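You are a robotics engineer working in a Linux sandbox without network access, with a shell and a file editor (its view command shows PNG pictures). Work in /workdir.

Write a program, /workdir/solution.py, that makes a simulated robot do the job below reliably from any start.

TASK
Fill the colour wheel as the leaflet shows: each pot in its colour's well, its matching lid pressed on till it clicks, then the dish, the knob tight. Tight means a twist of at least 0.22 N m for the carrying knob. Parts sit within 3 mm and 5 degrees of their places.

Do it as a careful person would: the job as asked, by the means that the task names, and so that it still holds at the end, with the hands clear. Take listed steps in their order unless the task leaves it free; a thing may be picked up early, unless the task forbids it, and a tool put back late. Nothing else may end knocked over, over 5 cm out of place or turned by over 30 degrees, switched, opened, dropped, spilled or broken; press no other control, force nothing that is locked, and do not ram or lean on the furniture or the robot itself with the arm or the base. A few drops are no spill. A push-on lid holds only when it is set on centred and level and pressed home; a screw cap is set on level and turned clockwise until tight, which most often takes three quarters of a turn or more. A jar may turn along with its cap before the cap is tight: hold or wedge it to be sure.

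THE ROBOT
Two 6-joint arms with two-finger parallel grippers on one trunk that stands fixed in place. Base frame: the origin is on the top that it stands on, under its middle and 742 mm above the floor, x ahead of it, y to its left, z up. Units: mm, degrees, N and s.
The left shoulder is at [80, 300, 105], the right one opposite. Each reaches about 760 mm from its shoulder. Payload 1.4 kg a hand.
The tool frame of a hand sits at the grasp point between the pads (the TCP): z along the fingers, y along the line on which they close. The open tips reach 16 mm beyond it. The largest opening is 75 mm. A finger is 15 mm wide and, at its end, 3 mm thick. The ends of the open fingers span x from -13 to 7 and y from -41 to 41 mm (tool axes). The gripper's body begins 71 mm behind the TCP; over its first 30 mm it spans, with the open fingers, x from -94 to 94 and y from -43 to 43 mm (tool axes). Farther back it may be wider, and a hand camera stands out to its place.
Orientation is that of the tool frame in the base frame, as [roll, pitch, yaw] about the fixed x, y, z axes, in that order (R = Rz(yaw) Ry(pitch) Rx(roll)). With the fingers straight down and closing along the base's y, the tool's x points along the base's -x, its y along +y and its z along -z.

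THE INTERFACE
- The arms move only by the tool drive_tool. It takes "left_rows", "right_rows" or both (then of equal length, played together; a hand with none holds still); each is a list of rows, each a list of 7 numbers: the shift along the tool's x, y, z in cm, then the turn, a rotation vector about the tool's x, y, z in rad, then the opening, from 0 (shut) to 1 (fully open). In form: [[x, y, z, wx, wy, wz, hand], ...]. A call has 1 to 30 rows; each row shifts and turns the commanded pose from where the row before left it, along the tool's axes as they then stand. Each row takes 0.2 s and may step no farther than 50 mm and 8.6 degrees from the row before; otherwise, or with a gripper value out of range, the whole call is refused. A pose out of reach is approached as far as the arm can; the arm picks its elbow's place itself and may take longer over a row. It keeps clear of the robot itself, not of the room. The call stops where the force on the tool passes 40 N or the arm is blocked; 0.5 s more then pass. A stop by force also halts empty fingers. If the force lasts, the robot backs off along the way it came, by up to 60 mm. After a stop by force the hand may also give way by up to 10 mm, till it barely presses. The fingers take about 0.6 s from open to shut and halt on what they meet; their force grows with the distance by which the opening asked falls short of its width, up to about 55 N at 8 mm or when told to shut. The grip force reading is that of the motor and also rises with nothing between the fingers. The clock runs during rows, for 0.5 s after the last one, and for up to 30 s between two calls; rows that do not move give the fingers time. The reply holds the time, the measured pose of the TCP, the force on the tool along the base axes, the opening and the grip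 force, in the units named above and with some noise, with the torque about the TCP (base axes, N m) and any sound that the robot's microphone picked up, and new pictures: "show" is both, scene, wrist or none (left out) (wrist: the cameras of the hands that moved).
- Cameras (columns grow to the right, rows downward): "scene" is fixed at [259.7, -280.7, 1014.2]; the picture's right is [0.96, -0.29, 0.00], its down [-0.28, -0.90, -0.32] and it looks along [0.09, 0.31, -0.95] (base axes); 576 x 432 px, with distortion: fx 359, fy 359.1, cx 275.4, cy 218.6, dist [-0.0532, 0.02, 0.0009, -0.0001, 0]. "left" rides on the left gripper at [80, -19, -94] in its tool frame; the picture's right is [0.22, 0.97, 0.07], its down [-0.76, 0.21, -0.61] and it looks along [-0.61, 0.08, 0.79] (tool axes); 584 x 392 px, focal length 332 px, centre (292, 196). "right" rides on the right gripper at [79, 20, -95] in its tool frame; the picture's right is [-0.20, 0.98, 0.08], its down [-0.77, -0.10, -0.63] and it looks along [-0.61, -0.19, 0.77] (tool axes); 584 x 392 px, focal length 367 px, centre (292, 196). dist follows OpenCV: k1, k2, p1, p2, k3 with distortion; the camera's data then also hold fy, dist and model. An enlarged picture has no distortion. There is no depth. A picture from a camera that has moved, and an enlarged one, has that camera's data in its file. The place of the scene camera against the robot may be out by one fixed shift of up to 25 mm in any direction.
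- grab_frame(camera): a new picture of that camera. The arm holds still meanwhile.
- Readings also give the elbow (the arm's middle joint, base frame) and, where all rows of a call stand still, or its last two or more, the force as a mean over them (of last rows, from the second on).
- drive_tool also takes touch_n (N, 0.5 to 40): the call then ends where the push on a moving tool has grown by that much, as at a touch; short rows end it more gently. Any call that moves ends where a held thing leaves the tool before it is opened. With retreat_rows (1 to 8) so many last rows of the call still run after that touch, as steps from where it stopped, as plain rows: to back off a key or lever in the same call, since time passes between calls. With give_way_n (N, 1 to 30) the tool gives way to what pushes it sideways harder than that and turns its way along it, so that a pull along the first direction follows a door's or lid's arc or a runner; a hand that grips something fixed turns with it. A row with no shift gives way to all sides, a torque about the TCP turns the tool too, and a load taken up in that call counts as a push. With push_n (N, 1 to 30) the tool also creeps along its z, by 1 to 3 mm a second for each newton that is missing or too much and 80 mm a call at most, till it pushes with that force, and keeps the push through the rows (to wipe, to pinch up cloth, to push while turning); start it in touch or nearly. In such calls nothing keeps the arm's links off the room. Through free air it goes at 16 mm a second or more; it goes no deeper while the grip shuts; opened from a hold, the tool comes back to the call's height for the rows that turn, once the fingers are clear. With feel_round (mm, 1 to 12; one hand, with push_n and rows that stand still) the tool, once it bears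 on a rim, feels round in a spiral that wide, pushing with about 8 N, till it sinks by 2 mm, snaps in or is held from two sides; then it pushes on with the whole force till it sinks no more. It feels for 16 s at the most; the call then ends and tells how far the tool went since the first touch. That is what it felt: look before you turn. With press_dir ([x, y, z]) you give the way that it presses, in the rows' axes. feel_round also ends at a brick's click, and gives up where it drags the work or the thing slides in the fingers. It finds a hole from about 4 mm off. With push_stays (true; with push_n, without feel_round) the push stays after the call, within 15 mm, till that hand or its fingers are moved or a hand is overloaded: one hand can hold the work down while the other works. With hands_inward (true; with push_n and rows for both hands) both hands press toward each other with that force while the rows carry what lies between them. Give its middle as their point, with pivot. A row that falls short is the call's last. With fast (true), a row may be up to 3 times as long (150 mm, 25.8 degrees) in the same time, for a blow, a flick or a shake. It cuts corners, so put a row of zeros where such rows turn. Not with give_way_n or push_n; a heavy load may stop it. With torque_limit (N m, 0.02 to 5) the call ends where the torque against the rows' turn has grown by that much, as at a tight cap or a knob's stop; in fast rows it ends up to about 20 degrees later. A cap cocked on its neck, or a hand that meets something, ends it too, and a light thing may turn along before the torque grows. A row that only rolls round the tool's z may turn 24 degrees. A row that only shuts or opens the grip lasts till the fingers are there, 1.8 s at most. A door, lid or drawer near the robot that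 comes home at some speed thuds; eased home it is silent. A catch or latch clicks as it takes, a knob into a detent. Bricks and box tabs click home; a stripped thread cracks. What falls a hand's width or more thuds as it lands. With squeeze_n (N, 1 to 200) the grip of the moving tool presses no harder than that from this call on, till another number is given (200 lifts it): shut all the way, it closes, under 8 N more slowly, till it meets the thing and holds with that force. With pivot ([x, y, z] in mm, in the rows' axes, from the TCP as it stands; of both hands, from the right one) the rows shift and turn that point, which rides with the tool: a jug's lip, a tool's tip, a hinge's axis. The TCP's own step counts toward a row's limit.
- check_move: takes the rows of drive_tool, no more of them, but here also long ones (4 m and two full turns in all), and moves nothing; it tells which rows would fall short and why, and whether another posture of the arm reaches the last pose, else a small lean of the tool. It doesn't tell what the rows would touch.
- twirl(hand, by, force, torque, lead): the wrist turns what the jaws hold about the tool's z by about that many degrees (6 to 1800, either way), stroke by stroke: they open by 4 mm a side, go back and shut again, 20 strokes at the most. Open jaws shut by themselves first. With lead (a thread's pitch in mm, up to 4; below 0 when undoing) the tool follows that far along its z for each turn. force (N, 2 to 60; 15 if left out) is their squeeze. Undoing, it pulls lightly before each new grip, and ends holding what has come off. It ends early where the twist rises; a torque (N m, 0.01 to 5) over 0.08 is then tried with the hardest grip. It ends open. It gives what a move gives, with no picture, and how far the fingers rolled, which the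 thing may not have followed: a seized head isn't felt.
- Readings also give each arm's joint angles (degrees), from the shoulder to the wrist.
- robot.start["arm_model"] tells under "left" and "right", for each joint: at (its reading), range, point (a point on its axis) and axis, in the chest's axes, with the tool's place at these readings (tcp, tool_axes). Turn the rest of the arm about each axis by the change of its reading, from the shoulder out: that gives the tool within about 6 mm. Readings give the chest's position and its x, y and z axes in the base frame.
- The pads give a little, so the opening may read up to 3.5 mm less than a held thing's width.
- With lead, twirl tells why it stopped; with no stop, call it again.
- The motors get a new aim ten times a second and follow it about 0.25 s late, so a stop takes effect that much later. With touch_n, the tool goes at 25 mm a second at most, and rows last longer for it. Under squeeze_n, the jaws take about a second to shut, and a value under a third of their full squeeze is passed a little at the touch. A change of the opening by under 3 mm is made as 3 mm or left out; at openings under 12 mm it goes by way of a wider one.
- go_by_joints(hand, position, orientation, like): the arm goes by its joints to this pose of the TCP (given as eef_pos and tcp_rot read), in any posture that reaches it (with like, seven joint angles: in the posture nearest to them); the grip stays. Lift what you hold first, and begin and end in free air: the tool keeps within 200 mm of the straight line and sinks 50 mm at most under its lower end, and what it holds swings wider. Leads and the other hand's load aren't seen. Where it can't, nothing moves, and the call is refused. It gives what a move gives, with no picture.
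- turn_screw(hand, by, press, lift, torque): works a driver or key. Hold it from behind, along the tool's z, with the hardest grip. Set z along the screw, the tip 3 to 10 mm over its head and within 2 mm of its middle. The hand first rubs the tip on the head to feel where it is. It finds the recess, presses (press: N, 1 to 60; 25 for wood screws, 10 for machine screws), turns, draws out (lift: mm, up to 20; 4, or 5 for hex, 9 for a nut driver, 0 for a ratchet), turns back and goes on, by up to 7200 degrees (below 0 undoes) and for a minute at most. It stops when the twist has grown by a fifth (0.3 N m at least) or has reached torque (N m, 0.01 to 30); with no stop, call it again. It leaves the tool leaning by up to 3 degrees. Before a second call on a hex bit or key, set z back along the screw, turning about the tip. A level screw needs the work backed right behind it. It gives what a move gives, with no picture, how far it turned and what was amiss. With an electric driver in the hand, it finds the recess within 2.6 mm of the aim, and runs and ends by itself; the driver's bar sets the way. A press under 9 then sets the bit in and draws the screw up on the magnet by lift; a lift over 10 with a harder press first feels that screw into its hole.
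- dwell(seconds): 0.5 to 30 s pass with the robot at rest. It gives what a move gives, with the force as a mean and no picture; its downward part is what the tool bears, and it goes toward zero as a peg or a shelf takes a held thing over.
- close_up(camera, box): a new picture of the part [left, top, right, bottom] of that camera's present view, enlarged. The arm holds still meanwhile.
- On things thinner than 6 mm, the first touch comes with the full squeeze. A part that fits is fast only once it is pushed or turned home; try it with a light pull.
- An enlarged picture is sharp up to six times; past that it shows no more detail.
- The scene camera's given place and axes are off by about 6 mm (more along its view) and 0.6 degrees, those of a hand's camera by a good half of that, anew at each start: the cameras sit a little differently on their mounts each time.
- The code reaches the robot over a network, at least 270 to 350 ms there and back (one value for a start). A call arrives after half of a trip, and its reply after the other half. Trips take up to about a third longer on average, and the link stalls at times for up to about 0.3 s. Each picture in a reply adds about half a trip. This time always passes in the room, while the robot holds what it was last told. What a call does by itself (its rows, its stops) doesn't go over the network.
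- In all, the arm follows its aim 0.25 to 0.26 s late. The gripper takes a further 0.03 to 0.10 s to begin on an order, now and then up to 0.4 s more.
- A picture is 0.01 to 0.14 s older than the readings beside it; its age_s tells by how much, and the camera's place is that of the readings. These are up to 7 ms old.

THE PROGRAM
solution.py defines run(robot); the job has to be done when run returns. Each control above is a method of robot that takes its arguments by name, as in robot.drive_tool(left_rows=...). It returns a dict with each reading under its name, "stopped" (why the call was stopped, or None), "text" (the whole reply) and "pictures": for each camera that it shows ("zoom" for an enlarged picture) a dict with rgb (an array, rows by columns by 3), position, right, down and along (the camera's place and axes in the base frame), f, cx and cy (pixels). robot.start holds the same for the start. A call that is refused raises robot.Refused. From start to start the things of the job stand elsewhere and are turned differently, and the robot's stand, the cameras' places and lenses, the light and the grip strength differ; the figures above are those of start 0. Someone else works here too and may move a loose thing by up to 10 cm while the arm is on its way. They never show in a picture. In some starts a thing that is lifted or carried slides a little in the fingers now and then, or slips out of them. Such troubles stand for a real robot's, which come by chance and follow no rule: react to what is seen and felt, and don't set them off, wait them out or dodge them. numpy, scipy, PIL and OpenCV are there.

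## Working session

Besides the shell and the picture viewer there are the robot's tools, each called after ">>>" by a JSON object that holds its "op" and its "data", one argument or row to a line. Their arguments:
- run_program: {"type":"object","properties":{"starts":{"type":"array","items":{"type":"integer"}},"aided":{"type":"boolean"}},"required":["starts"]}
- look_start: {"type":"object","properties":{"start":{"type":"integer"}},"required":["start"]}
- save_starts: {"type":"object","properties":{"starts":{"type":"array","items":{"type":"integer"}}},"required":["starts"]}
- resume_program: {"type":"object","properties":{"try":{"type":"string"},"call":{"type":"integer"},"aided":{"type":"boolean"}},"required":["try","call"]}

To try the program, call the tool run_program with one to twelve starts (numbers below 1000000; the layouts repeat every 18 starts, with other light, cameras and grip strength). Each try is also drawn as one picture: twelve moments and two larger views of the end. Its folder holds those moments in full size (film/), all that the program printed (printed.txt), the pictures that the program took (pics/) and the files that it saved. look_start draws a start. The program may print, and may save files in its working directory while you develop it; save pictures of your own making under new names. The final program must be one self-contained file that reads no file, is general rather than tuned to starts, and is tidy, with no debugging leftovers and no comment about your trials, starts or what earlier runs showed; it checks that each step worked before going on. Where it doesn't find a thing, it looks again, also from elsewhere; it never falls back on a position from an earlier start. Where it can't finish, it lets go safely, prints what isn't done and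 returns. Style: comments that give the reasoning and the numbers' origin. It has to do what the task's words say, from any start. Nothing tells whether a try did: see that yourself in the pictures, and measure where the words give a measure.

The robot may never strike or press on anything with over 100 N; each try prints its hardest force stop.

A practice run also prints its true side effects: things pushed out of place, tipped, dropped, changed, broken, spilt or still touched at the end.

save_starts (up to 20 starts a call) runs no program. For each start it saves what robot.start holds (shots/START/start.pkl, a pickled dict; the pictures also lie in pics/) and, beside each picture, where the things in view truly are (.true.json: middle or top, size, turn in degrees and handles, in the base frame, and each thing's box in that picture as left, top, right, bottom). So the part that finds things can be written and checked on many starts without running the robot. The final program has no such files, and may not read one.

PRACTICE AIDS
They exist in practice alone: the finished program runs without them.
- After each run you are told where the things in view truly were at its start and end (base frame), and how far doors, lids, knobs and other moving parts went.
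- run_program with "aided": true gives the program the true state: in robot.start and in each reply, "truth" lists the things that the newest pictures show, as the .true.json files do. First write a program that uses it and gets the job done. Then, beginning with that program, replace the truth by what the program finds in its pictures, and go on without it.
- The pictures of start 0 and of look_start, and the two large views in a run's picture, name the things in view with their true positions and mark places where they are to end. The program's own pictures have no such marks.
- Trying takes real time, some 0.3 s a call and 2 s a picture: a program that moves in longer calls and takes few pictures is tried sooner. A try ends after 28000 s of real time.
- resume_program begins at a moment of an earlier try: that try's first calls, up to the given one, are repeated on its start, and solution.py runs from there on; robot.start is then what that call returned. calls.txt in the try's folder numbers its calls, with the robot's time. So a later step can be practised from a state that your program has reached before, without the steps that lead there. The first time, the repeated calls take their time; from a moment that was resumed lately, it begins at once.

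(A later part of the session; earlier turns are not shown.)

```bash
cd /workdir && ls -la . src tmp exp | head -100 && cat src/a_geometry.py
```

```text
.:
total 68
drwxr-xr-x  9 agent agent 4096 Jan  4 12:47 .
drwxr-xr-x 22 root  root  4096 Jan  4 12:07 ..
drwxr-xr-x  2 agent agent 4096 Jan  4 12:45 exp
-rw-r--r--  1 agent agent 1454 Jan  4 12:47 lib.py
-rw-r--r--  1 agent agent  568 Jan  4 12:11 mont.py
drwxr-xr-x  2 agent agent 4096 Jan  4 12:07 pics
-rwxr-xr-x  1 agent agent  147 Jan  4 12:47 py
drwxr-xr-x 31 agent agent 4096 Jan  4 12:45 runs
drwxr-xr-x 38 agent agent 4096 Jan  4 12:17 shots
-rw-r--r--  1 agent agent 9262 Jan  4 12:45 solution.py
drwxr-xr-x  2 agent agent 4096 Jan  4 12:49 src
drwxr-xr-x  3 agent agent 4096 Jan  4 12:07 start0
drwxr-xr-x  2 agent agent 4096 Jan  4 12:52 tmp
-rw-r--r--  1 agent agent  258 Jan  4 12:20 tools.py

exp:
total 32
drwxr-xr-x 2 agent agent 4096 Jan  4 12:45 .
drwxr-xr-x 9 agent agent 4096 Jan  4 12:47 ..
-rw-r--r-- 1 agent agent  469 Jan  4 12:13 e1.py
-rw-r--r-- 1 agent agent 1573 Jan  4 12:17 e2.py
-rw-r--r-- 1 agent agent 1804 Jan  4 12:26 e3.py
-rw-r--r-- 1 agent agent 3841 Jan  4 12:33 e4.py
-rw-r--r-- 1 agent agent 2453 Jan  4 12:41 e5.py
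-rw-r--r-- 1 agent agent 3474 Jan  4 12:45 e6.py

src:
total 64
drwxr-xr-x 2 agent agent  4096 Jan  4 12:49 .
drwxr-xr-x 9 agent agent  4096 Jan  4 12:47 ..
-rw-r--r-- 1 agent agent  4638 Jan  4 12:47 a_geometry.py
-rw-r--r-- 1 agent agent  7849 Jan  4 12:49 b_vision.py
-rw-r--r-- 1 agent agent  6598 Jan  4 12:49 c_things.py
-rw-r--r-- 1 agent agent  6502 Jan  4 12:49 d_arm.py
-rw-r--r-- 1 agent agent  1163 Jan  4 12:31 dev.py
-rw-r--r-- 1 agent agent 11448 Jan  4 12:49 e_scene.py
-rw-r--r-- 1 agent agent  4240 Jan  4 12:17 kin0.py

tmp:
total 1391840
drwxr-xr-x 2 agent agent     4096 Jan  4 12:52 .
drwxr-xr-x 9 agent agent     4096 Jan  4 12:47 ..
-rw-r--r-- 1 agent agent    76165 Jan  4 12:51 D.pkl
-rw-r--r-- 1 agent agent 80688491 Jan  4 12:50 c0.pkl
-rw-r--r-- 1 agent agent 80686699 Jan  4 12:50 c1.pkl
-rw-r--r-- 1 agent agent 80692243 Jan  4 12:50 c10.pkl
-rw-r--r-- 1 agent agent 80695099 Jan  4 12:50 c11.pkl
-rw-r--r-- 1 agent agent 80692971 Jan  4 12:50 c12.pkl
-rw-r--r-- 1 agent agent 80687987 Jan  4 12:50 c13.pkl
-rw-r--r-- 1 agent agent 62311276 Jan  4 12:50 c14.pkl
-rw-r--r-- 1 agent agent 80691851 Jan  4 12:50 c15.pkl
-rw-r--r-- 1 agent agent 80694091 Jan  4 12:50 c16.pkl
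-rw-r--r-- 1 agent agent 80682219 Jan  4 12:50 c17.pkl
-rw-r--r-- 1 agent agent 77026948 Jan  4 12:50 c2.pkl
-rw-r--r-- 1 agent agent 80685635 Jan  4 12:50 c3.pkl
-rw-r--r-- 1 agent agent 80690955 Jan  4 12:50 c4.pkl
-rw-r--r-- 1 agent agent 80679867 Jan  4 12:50 c5.pkl
-rw-r--r-- 1 agent agent 73360813 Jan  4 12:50 c6.pkl
-rw-r--r-- 1 agent agent 80687259 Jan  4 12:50 c7.pkl
-rw-r--r-- 1 agent agent 80675275 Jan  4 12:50 c8.pkl
-rw-r--r-- 1 agent agent 80694987 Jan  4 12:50 c9.pkl
-rw-r--r-- 1 agent agent     2124 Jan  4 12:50 o1
-rw-r--r-- 1 agent agent     2175 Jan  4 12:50 o2
-rw-r--r-- 1 agent agent      862 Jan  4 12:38 s1.py
-rw-r--r-- 1 agent agent     1208 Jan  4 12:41 s2.py
-rw-r--r-- 1 agent agent      727 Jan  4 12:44 s3.py
-rw-r--r-- 1 agent agent     2070 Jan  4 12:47 s4.py
-rw-r--r-- 1 agent agent     1697 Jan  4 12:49 s5.py
-rw-r--r-- 1 agent agent     1448 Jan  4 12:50 s6.py
-rw-r--r-- 1 agent agent     1503 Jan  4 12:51 s7.py
-rw-r--r-- 1 agent agent      840 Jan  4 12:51 s8.py
-rw-r--r-- 1 agent agent      491 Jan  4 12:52 s9.py
-rw-r--r-- 1 agent agent     1448 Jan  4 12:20 t1.py
-rw-r--r-- 1 agent agent     1718 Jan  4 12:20 t2.py
-rw-r--r-- 1 agent agent      887 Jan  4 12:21 t3.py
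-rw-r--r-- 1 agent agent     3821 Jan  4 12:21 t4.py
-rw-r--r-- 1 agent agent     2035 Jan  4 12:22 t5.py
-rw-r--r-- 1 agent agent     2992 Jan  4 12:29 t6.py
-rw-r--r-- 1 agent agent     2816 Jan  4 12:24 t7.py
-rw-r--r-- 1 agent agent      555 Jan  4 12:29 t8.py
-rw-r--r-- 1 agent agent   946966 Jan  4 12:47 w4.png
-rw-r--r-- 1 agent agent  1008828 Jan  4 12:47 w5.png
-rw-r--r-- 1 agent agent     1260 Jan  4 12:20 wheels.pkl
import copy

import cv2
import numpy as np
from scipy.ndimage import gaussian_filter1d, maximum_filter1d
from scipy.optimize import least_squares
from scipy.spatial.transform import Rotation

# ---------------------------------------------------------------------------
# Geometry. Lengths are in mm, angles in degrees, poses are 4 x 4 matrices.
# ---------------------------------------------------------------------------

X, Y, Z = np.eye(3)


class Trouble(Exception):
    """A step did not work; the caller may look again and have another go."""


def norm(v):
    return np.linalg.norm(v, axis=-1)


def unit(v):
    return v / np.maximum(norm(v), 1e-9)[..., None]


def turn(axis, degrees=1.0):
    """Pose(s) turned about an axis, whose length multiplies the angle(s)."""
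    vectors = np.radians(np.asarray(degrees, float))[..., None] * axis
    T = np.zeros(vectors.shape[:-1] + (4, 4))
    T[..., :3, :3] = Rotation.from_rotvec(vectors.reshape(-1, 3)).as_matrix().reshape(vectors.shape + (3,))
    T[..., 3, 3] = 1
    return T


def shift(v):
    v = np.asarray(v, float)
    T = np.tile(np.eye(4), v.shape[:-1] + (1, 1))
    T[..., :3, 3] = v
    return T


def inv(T):
    return np.linalg.inv(T)


def apply(T, points):
    """Points carried by one pose, or a list of points by each of many poses."""
    origin = T[:3, 3] if T.ndim == 2 else T[..., None, :3, 3]
    return np.asarray(points, float) @ np.swapaxes(T[..., :3, :3], -1, -2) + origin


def turn_vector(T):
    return Rotation.from_matrix(T[:3, :3]).as_rotvec(degrees=True)


def nudge(T, step):
    """T shifted by step[:3] and turned about its own origin by step[3:], in the outer axes."""
    moved = turn(step[3:]) @ T
    moved[:3, 3] = T[:3, 3] + step[:3]
    return moved


def gap(A, B):
    """The step that nudges A onto B."""
    return np.r_[B[:3, 3] - A[:3, 3], turn_vector(B @ inv(A))]


def angle(a, b):
    return np.degrees(np.arccos(np.clip((unit(a) * unit(b)).sum(-1), -1, 1)))


def heading(v):
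    return np.degrees(np.arctan2(v[..., 1], v[..., 0]))


def spoke(degrees):
    """Level unit vector(s) at these headings."""
    t = np.radians(degrees)
    return np.stack([np.cos(t), np.sin(t), 0 * t], -1)


def standing(origin, axis=Z):
    """The pose of a round thing with this axis."""
    return shift(origin) @ turn(unit(np.cross(Z, axis) + 1e-7 * X), angle(Z, axis))


# ---------------------------------------------------------------------------
# Kinematics. The link lengths are those of robot.start["arm_model"]. A posture is
# (swing, shoulder, elbow, wrist pitch, wrist side, roll).
# ---------------------------------------------------------------------------

SHOULDER = np.array([20.0, 0, 105])
UPPER_ARM = 264.0
FOREARM = np.array([245.0, 0, 60])
WRIST = 74.0
HAND = np.array([44.0, 0, 166.3])
DOWN = turn(Y, 180)
# The joints' ranges less 3 degrees; the elbow stays off its stretched position at 14 degrees.
JOINT_LOW = np.array([-140, -80, 26, -85, -80, -115])
JOINT_HIGH = np.array([140, 112, 170, 85, 80, 115])


def links(q):
    """Poses of shoulder, elbow, wrist, hand root and TCP against the arm's foot."""
    swing, lift, bend, pitch, side, roll = np.moveaxis(np.asarray(q, float), -1, 0)
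    shoulder = turn(Z, swing) @ shift(SHOULDER) @ turn(Y, lift)
    elbow = shoulder @ shift(UPPER_ARM * Z) @ turn(Y, bend - 90)
    wrist = elbow @ shift(FOREARM) @ turn(Y, pitch - 90)
    root = wrist @ shift(-WRIST * Z) @ turn(X, side) @ turn(Z, roll) @ DOWN
    return shoulder, elbow, wrist, root, root @ shift(HAND)


def forward(q):
    return links(q)[-1]


def backward(T):
    """Posture(s) for TCP pose(s); a pose too far away comes out with the elbow stretched."""
    root = T[..., :3, 3] - T[..., :3, :3] @ HAND
    swing = heading(root)
    M = turn(Z, -swing) @ T @ DOWN
    lean = np.arctan2(M[..., 0, 2], M[..., 2, 2])
    side = -np.arcsin(np.clip(M[..., 1, 2], -1, 1))
    roll = np.arctan2(M[..., 1, 0], M[..., 1, 1])
    out = norm(root[..., :2]) - SHOULDER[0] + WRIST * np.sin(lean)
    up = root[..., 2] - SHOULDER[2] + WRIST * np.cos(lean)
    fore = norm(FOREARM)
    fold = np.arccos(np.clip((out**2 + up**2 - UPPER_ARM**2 - fore**2) / (2 * UPPER_ARM * fore), -1, 1))
    lift = np.arctan2(out, up) - np.arctan2(fore * np.sin(fold), UPPER_ARM + fore * np.cos(fold))
    bend = fold + np.arctan2(FOREARM[2], FOREARM[0])
    rest = np.degrees([lift, bend, lean + np.pi - lift - bend, side, roll])
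    return np.stack([swing, *rest], -1)


def leeway(q):
    """Degrees to the nearest joint limit; below 0 the posture is out of reach."""
    return np.minimum(q - JOINT_LOW, JOINT_HIGH - q).min(-1)
```

```bash
cd /workdir && cat src/b_vision.py src/c_things.py
```

```text
# ---------------------------------------------------------------------------
# Seeing. A thing is measured by sliding the outline of its model onto the edges in a
# hand camera's picture. The scene camera isn't used: the arms often fill its view.
# ---------------------------------------------------------------------------

# A point of an outline. Its tint weighs red, green and blue into a value that rises
# toward "inward"; with a width, the value dips along a line that wide instead.
EDGE = np.dtype([("at", float, 3), ("along", float, 3), ("inward", float, 3), ("tint", float, 3), ("width", float)])
AROUND = spoke(np.arange(0, 360, 7.5))
WHITE = np.ones(3) / 3


def edges(at, along, inward, tint, width=0.0):
    made = np.zeros(len(at), EDGE)
    for field, value in zip(EDGE.names, (at, along, inward, tint, width)):
        made[field] = value
    return made


def ring(radius, height, inward, tint, shown=True):
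    whole = edges(radius * AROUND + height * Z, np.cross(Z, AROUND), inward, tint)
    return whole[np.broadcast_to(shown, len(whole))]


def flanks(eye, radius, low, high, tint):
    """The two straight sides of a cylinder's silhouette."""
    heights = np.arange(low + 2, high - 1, 2.5)[:, None] * Z
    half = np.degrees(np.arccos(min(1, radius / max(norm(eye[:2]), 1))))
    sides = [edges(radius * out + heights, Z, -out, tint) for out in spoke(heading(eye) + np.array([-half, half]))]
    return np.concatenate(sides)[:None if half > 45 else 0]


def cylinder_end(eye, radius, height, facing, tint):
    """The arc of a cylinder's silhouette at its end that faces up (1) or down (-1)."""
    near = AROUND @ eye > radius
    if (eye[2] - height) * facing > 0:
        return ring(radius, height, -AROUND, tint, ~near)
    return ring(radius, height, -facing * Z, tint, near)


def chroma(rgb):
    """Colour less its grey part. Its direction outlasts shade and glare."""
    return rgb - rgb.mean(-1, keepdims=True)


def hue_tint(degrees):
    return unit(np.cos(np.radians(np.asarray(degrees)[..., None] - [0, 120, 240])))


def sample(image, pixels):
    grid = pixels.astype(np.float32)
    return cv2.remap(image, grid[..., 0], grid[..., 1], cv2.INTER_LINEAR, borderMode=cv2.BORDER_REPLICATE)


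class View:
    """A picture, its camera's pose, and a mask of where nothing known blocks the sight."""

    def __init__(self, picture, pose, balance):
        self.rgb = (picture["rgb"] * balance).astype(np.float32)
        self.focal = picture["f"]
        self.centre = np.array([picture["cx"], picture["cy"]]) - 0.5  # counted from a pixel's middle
        self.pose = pose
        self.clear = np.zeros(self.rgb.shape[:2], np.float32)
        self.clear[3:-3, 3:-3] = 1

    @property
    def eye(self):
        return self.pose[:3, 3]

    def pixels(self, points):
        ahead = apply(inv(self.pose), points)
        return ahead[..., :2] / np.maximum(ahead[..., 2:], 5) * self.focal + self.centre

    def ground(self, pixel, height):
        """Where a pixel's ray comes down to this height."""
        ray = self.pose[:3, :3] @ np.r_[(pixel - self.centre) / self.focal, 1]
        return self.eye + ray * (height - self.eye[2]) / min(ray[2], -0.01)

    def sees(self, points):
        return sample(self.clear, self.pixels(points).reshape(1, -1, 2))[0] > 0.5

    def behind(self, bodies, border=3):
        """This view with convex bodies, given by their corners, masked out."""
        view = copy.copy(self)
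        view.clear = self.clear.copy()
        for corners in bodies:
            if apply(inv(self.pose), corners)[:, 2].max() > 5:
                hull = cv2.convexHull(self.pixels(corners).round().astype(np.int32))
                cv2.fillConvexPoly(view.clear, hull, 0)
                cv2.polylines(view.clear, [hull], True, 0, 2 * border)
        return view

    def hues(self):
        """Each pixel's chroma direction, faded out where it is nearly grey or blocked."""
        rgb = cv2.GaussianBlur(self.rgb, (0, 0), 0.8)
        colour = chroma(rgb)
        # Table, mat and walls stay under 0.25 in this measure of saturation.
        weight = np.clip((norm(colour) / (rgb.max(-1) + 15) - 0.17) / 0.12, 0, 1) * self.clear
        return unit(colour) * weight[..., None]

    def find(self, outline, pose, reach):
        """Looks for each visible point's edge within reach (mm) across it.

        Gives the points, the pixels of their edges, the normals there, and which were found.
        """
        outline = outline[self.sees(apply(pose, outline["at"]))]
        if not len(outline):
            return np.zeros((0, 3)), np.zeros((0, 2)), np.zeros((0, 2)), np.zeros(0, bool)
        at, width = outline["at"], outline["width"]
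        here = self.pixels(apply(pose, at))
        along, inward = (10 * (self.pixels(apply(pose, at + 0.1 * outline[way])) - here) for way in ("along", "inward"))
        normal = unit(along[:, ::-1] * [1, -1])
        stretch = (normal * inward).sum(1)
        normal[stretch < 0] *= -1
        span = np.clip(reach * self.focal / norm(apply(pose, at) - self.eye), 2, 30)
        # Steps of half a pixel; wide lines get longer ones, so that one filter suits all.
        step = np.maximum(0.5, width * abs(stretch) / 4)
        count = int(2 * span.max()) + 8
        offsets = step[:, None] * np.arange(-count, count + 1)
        rgb = sample(self.rgb, here[:, None] + normal[:, None] * offsets[..., None])
        value = (rgb * outline["tint"][:, None]).sum(-1)
        response = np.where(width[:, None] > 0, 4 * gaussian_filter1d(value, 2, order=2), gaussian_filter1d(value, 1.6, order=1))
        peaks = (response == maximum_filter1d(response, 3)) & (abs(offsets) <= span[:, None])
        liking = peaks * response / (1 + (offsets / span[:, None]) ** 2)
        rows, best = np.arange(len(at)), liking[:, 1:-1].argmax(1) + 1
        before, peak, after = (response[rows, best + k] for k in (-1, 0, 1))
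        between = np.clip(0.5 * (before - after) / np.minimum(before - 2 * peak + after, -1e-6), -1, 1)
        # Grain alone gives responses of up to about 1.
        return at, here + normal * (offsets[rows, best] + between * step)[:, None], normal, liking[rows, best] > 1.3


def fit(outline, views, pose, spread, reach):
    """Slides an outline (a function of the camera's place) onto the pictures' edges.

    spread is how far the pose may be out, as (x, y, z, three turns); reach how far off its
    edges are sought at first. Gives the pose, the edge points met and those in sight.
    """
    start = pose
    stiffness = np.diag(np.asarray(spread, float) ** -2.0)
    for span in np.geomspace(reach, 0.8, 3 + int(np.log2(reach))):
        sightings = [(view, *view.find(outline(apply(inv(pose), view.eye)), pose, span)) for view in views]
        for _ in range(4):
            system, pull, met, seen = stiffness.copy(), stiffness @ gap(pose, start), 0, 0
            for view, at, pixels, normal, found in sightings:
                points = apply(pose, at)
                now = view.pixels(points)
                miss = ((pixels - now) * normal).sum(1)
                depth = np.maximum(apply(inv(view.pose), points)[:, 2], 5)
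                slope = np.c_[normal * view.focal, -((now - view.centre) * normal).sum(1)]
                slope = slope / depth[:, None] @ view.pose[:3, :3].T
                jacobian = np.c_[slope, np.radians(np.cross(points - pose[:3, 3], slope))]
                usual = np.maximum(0.6, 0.3 * span * view.focal / depth)
                weight = found / (1 + (miss / usual) ** 2) / usual
                system += jacobian.T * weight @ jacobian
                pull += jacobian.T @ (weight * miss)
                met += (found & (abs(miss) < 1.5 * usual)).sum()
                seen += len(at)
            pose = nudge(pose, np.linalg.solve(system, pull))
    return pose, met, seen


# ---------------------------------------------------------------------------
# The things. Their sizes were measured in close-up pictures; a kit is larger or smaller
# as a whole by a few percent. Each pose lies in the middle of the thing's underside.
# ---------------------------------------------------------------------------

# In the leaflet's order, which runs clockwise round the wheel.
COLOURS = ("red", "orange", "yellow", "green", "teal", "blue", "purple", "pink")
TINTS = hue_tint([352, 22, 47, 115, 172, 228, 275, 328])
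BROWN = hue_tint(16)


def plan_grid(xs, ys, height):
    return np.stack(np.meshgrid(xs, ys, [height], indexing="ij"), -1)[:, :, 0].astype(float)


class Thing:
    SOLIDS = []  # (radius, foot, top) of the cylinders that it is made of; the first is gripped
    GRIP = 0.0  # how far above its underside the fingertips end

    def __init__(self, name, tint=WHITE, base=None, seat=(0, 0, 0)):
        self.name, self.tint = name, tint
        self.base, self.seat = base, np.array(seat, float)  # what it goes onto, and where on that
        self.scale = 1.0
        self.pose = None  # None while it is lost or held
        self.home = False

    def outline(self, eye):
        outline = np.concatenate(self.sketch(eye / self.scale))
        outline["at"] *= self.scale
        return outline

    @property
    def solids(self):
        return np.array(self.SOLIDS) * self.scale

    @property
    def width(self):
        return 2 * self.solids[0, 0]

    @property
    def radius(self):
        return self.solids[:, 0].max()

    @property
    def height(self):
        return self.solids[:, 2].max()

    @property
    def place(self):
        """The pose that it is to end in."""
        return self.base.pose @ shift(self.seat * self.scale)

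    def middle(self, pose=None):
        return apply(self.pose if pose is None else pose, self.height / 2 * Z)

    def bodies(self, pose=None):
        rims = [np.r_[radius * AROUND + low * Z, radius * AROUND + high * Z] for radius, low, high in self.solids]
        return [apply(self.pose if pose is None else pose, rim) for rim in rims]

    def likeness(self, view):
        """How much each pixel looks like it. Neighbouring colours lie 24 degrees of hue apart."""
        hues = view.hues()
        return norm(hues) * np.clip((20 - angle(hues, self.tint)) / 10, 0, 1)


class Pot(Thing):
    SOLIDS = [(19.9, 0, 31), (17.7, 31, 37)]
    GRIP = 16.0  # its well is 12 deep

    def sketch(self, eye):
        parts = [cylinder_end(eye, 19.9, 1.5, -1, self.tint), flanks(eye, 19.9, 1.5, 28, self.tint),
                 ring(20, 29, -Z, self.tint, AROUND @ eye > 25), cylinder_end(eye, 17.2, 37, 1, WHITE)]
        if eye[2] > 45:
            # The paint lies 6 below the mouth, whose near rim hides a part of it.
            paint = 15.9 * AROUND + 31 * Z
            at_mouth = paint + (eye - paint) * 6 / (eye[2] - 31)
            parts += [ring(15.9, 31, -AROUND, self.tint, norm(at_mouth[:, :2]) < 15.5),
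                      ring(15.9, 37, -AROUND, self.tint - WHITE / 2, AROUND @ eye > 15.9)]
        return parts


class Lid(Thing):
    SOLIDS = [(21.3, 0, 12.6)]
    GRIP = 2.5

    def sketch(self, eye):
        return [cylinder_end(eye, 21.3, 0, -1, self.tint), flanks(eye, 21.3, 0, 11.8, self.tint),
                cylinder_end(eye, 21.3, 11.8, 1, self.tint)]


class Dish(Thing):
    SOLIDS = [(15.3, 0, 23.4), (75, 0, 15.8)]
    GRIP = 13.0  # above the ribs

    def sketch(self, eye):
        parts = [cylinder_end(eye, 74, 4, -1, WHITE)]
        if eye[2] > 30:
            parts += [ring(75, 15.8, -AROUND, WHITE), ring(71.5, 15.8, AROUND, WHITE), ring(4.35, 23.4, AROUND, WHITE)[::2]]
        return parts

    def likeness(self, view):
        """White is pale and, in any light, much brighter than the mat."""
        light = view.rgb.min(-1)
        return view.clear * np.clip((light - 100) / 50, 0, 1) * (norm(chroma(view.rgb)) < 0.15 * light)


class Knob(Thing):
    SOLIDS = [(17.8, 6, 27.4), (12, 0, 6)]
    GRIP = 9.0

    def sketch(self, eye):
        parts = [cylinder_end(eye, 17.3, 6.5, -1, self.tint), flanks(eye, 17.5, 6, 26, self.tint),
                 cylinder_end(eye, 16.4, 27.4, 1, self.tint)]
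        if eye[2] > 40:
            # Its top catches more light than its side.
            parts.append(ring(16.4, 27.4, -AROUND, WHITE, AROUND @ eye > 25))
        return parts

    def likeness(self, view):
        """Brown is a dark, dull orange."""
        rgb = cv2.GaussianBlur(view.rgb, (0, 0), 1.2)
        strength = norm(chroma(rgb)) / (rgb.max(-1) + 15)
        dull = np.clip((strength - 0.12) / 0.08, 0, 1) * np.clip((160 - rgb.max(-1)) / 40, 0, 1)
        return view.clear * dull * np.clip((22 - angle(chroma(rgb), BROWN)) / 10, 0, 1)


class Wheel(Thing):
    FACE, WELL_FLOOR, COLLAR, STUD = 26.7, 14.7, 67.7, 100.3
    WELLS = 81.5 * spoke(-45 * np.arange(8))
    SOLIDS = [(111, 0, FACE), (17, FACE, COLLAR), (5, COLLAR, STUD)]

    def sketch(self, eye):
        parts = []
        for k, tint in enumerate(TINTS):
            well = ring(21.3, self.FACE, AROUND, tint)[::2]
            well["at"] += self.WELLS[k]
            border, rim = spoke(22.5 - 45 * k), spoke(np.arange(-18, 19, 3) - 45 * k)
            line = np.arange(32, 105, 5)[:, None] * border + self.FACE * Z
            parts += [well, edges(line, border, np.cross(Z, border), unit(tint + TINTS[k - 1]), 2.0),
                      edges(108.4 * rim + self.FACE * Z, np.cross(Z, rim), -rim, tint)]
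        return parts

    def spot(self, view, around, extent, turns):
        """Matches the sectors' hues in a plan of the picture; gives the best pose near around."""
        wide, near = np.arange(-extent - 108, extent + 109, 4), np.arange(-108, 109, 4)
        hues = sample(view.hues(), view.pixels(apply(around, plan_grid(wide, wide, self.FACE))))
        face = plan_grid(near, near, 0)
        matches = []
        for yaw in turns:
            sector = np.round((yaw - heading(face)) / 45).astype(int) % 8
            in_well = norm(face - apply(turn(Z, yaw), self.WELLS)[sector]) < 21
            painted = (norm(face) > 25) & (norm(face) < 107) & ~in_well
            pattern = painted[..., None] * (TINTS[sector] - TINTS.mean(0))
            likeness = cv2.matchTemplate(hues, pattern.astype(np.float32), cv2.TM_CCORR)
            i, j = np.unravel_index(likeness.argmax(), likeness.shape)
            matches.append((likeness.max(), 4 * i - extent, 4 * j - extent, yaw))
        _, x, y, yaw = max(matches)
        return around @ shift([x, y, 0]) @ turn(Z, yaw)
```

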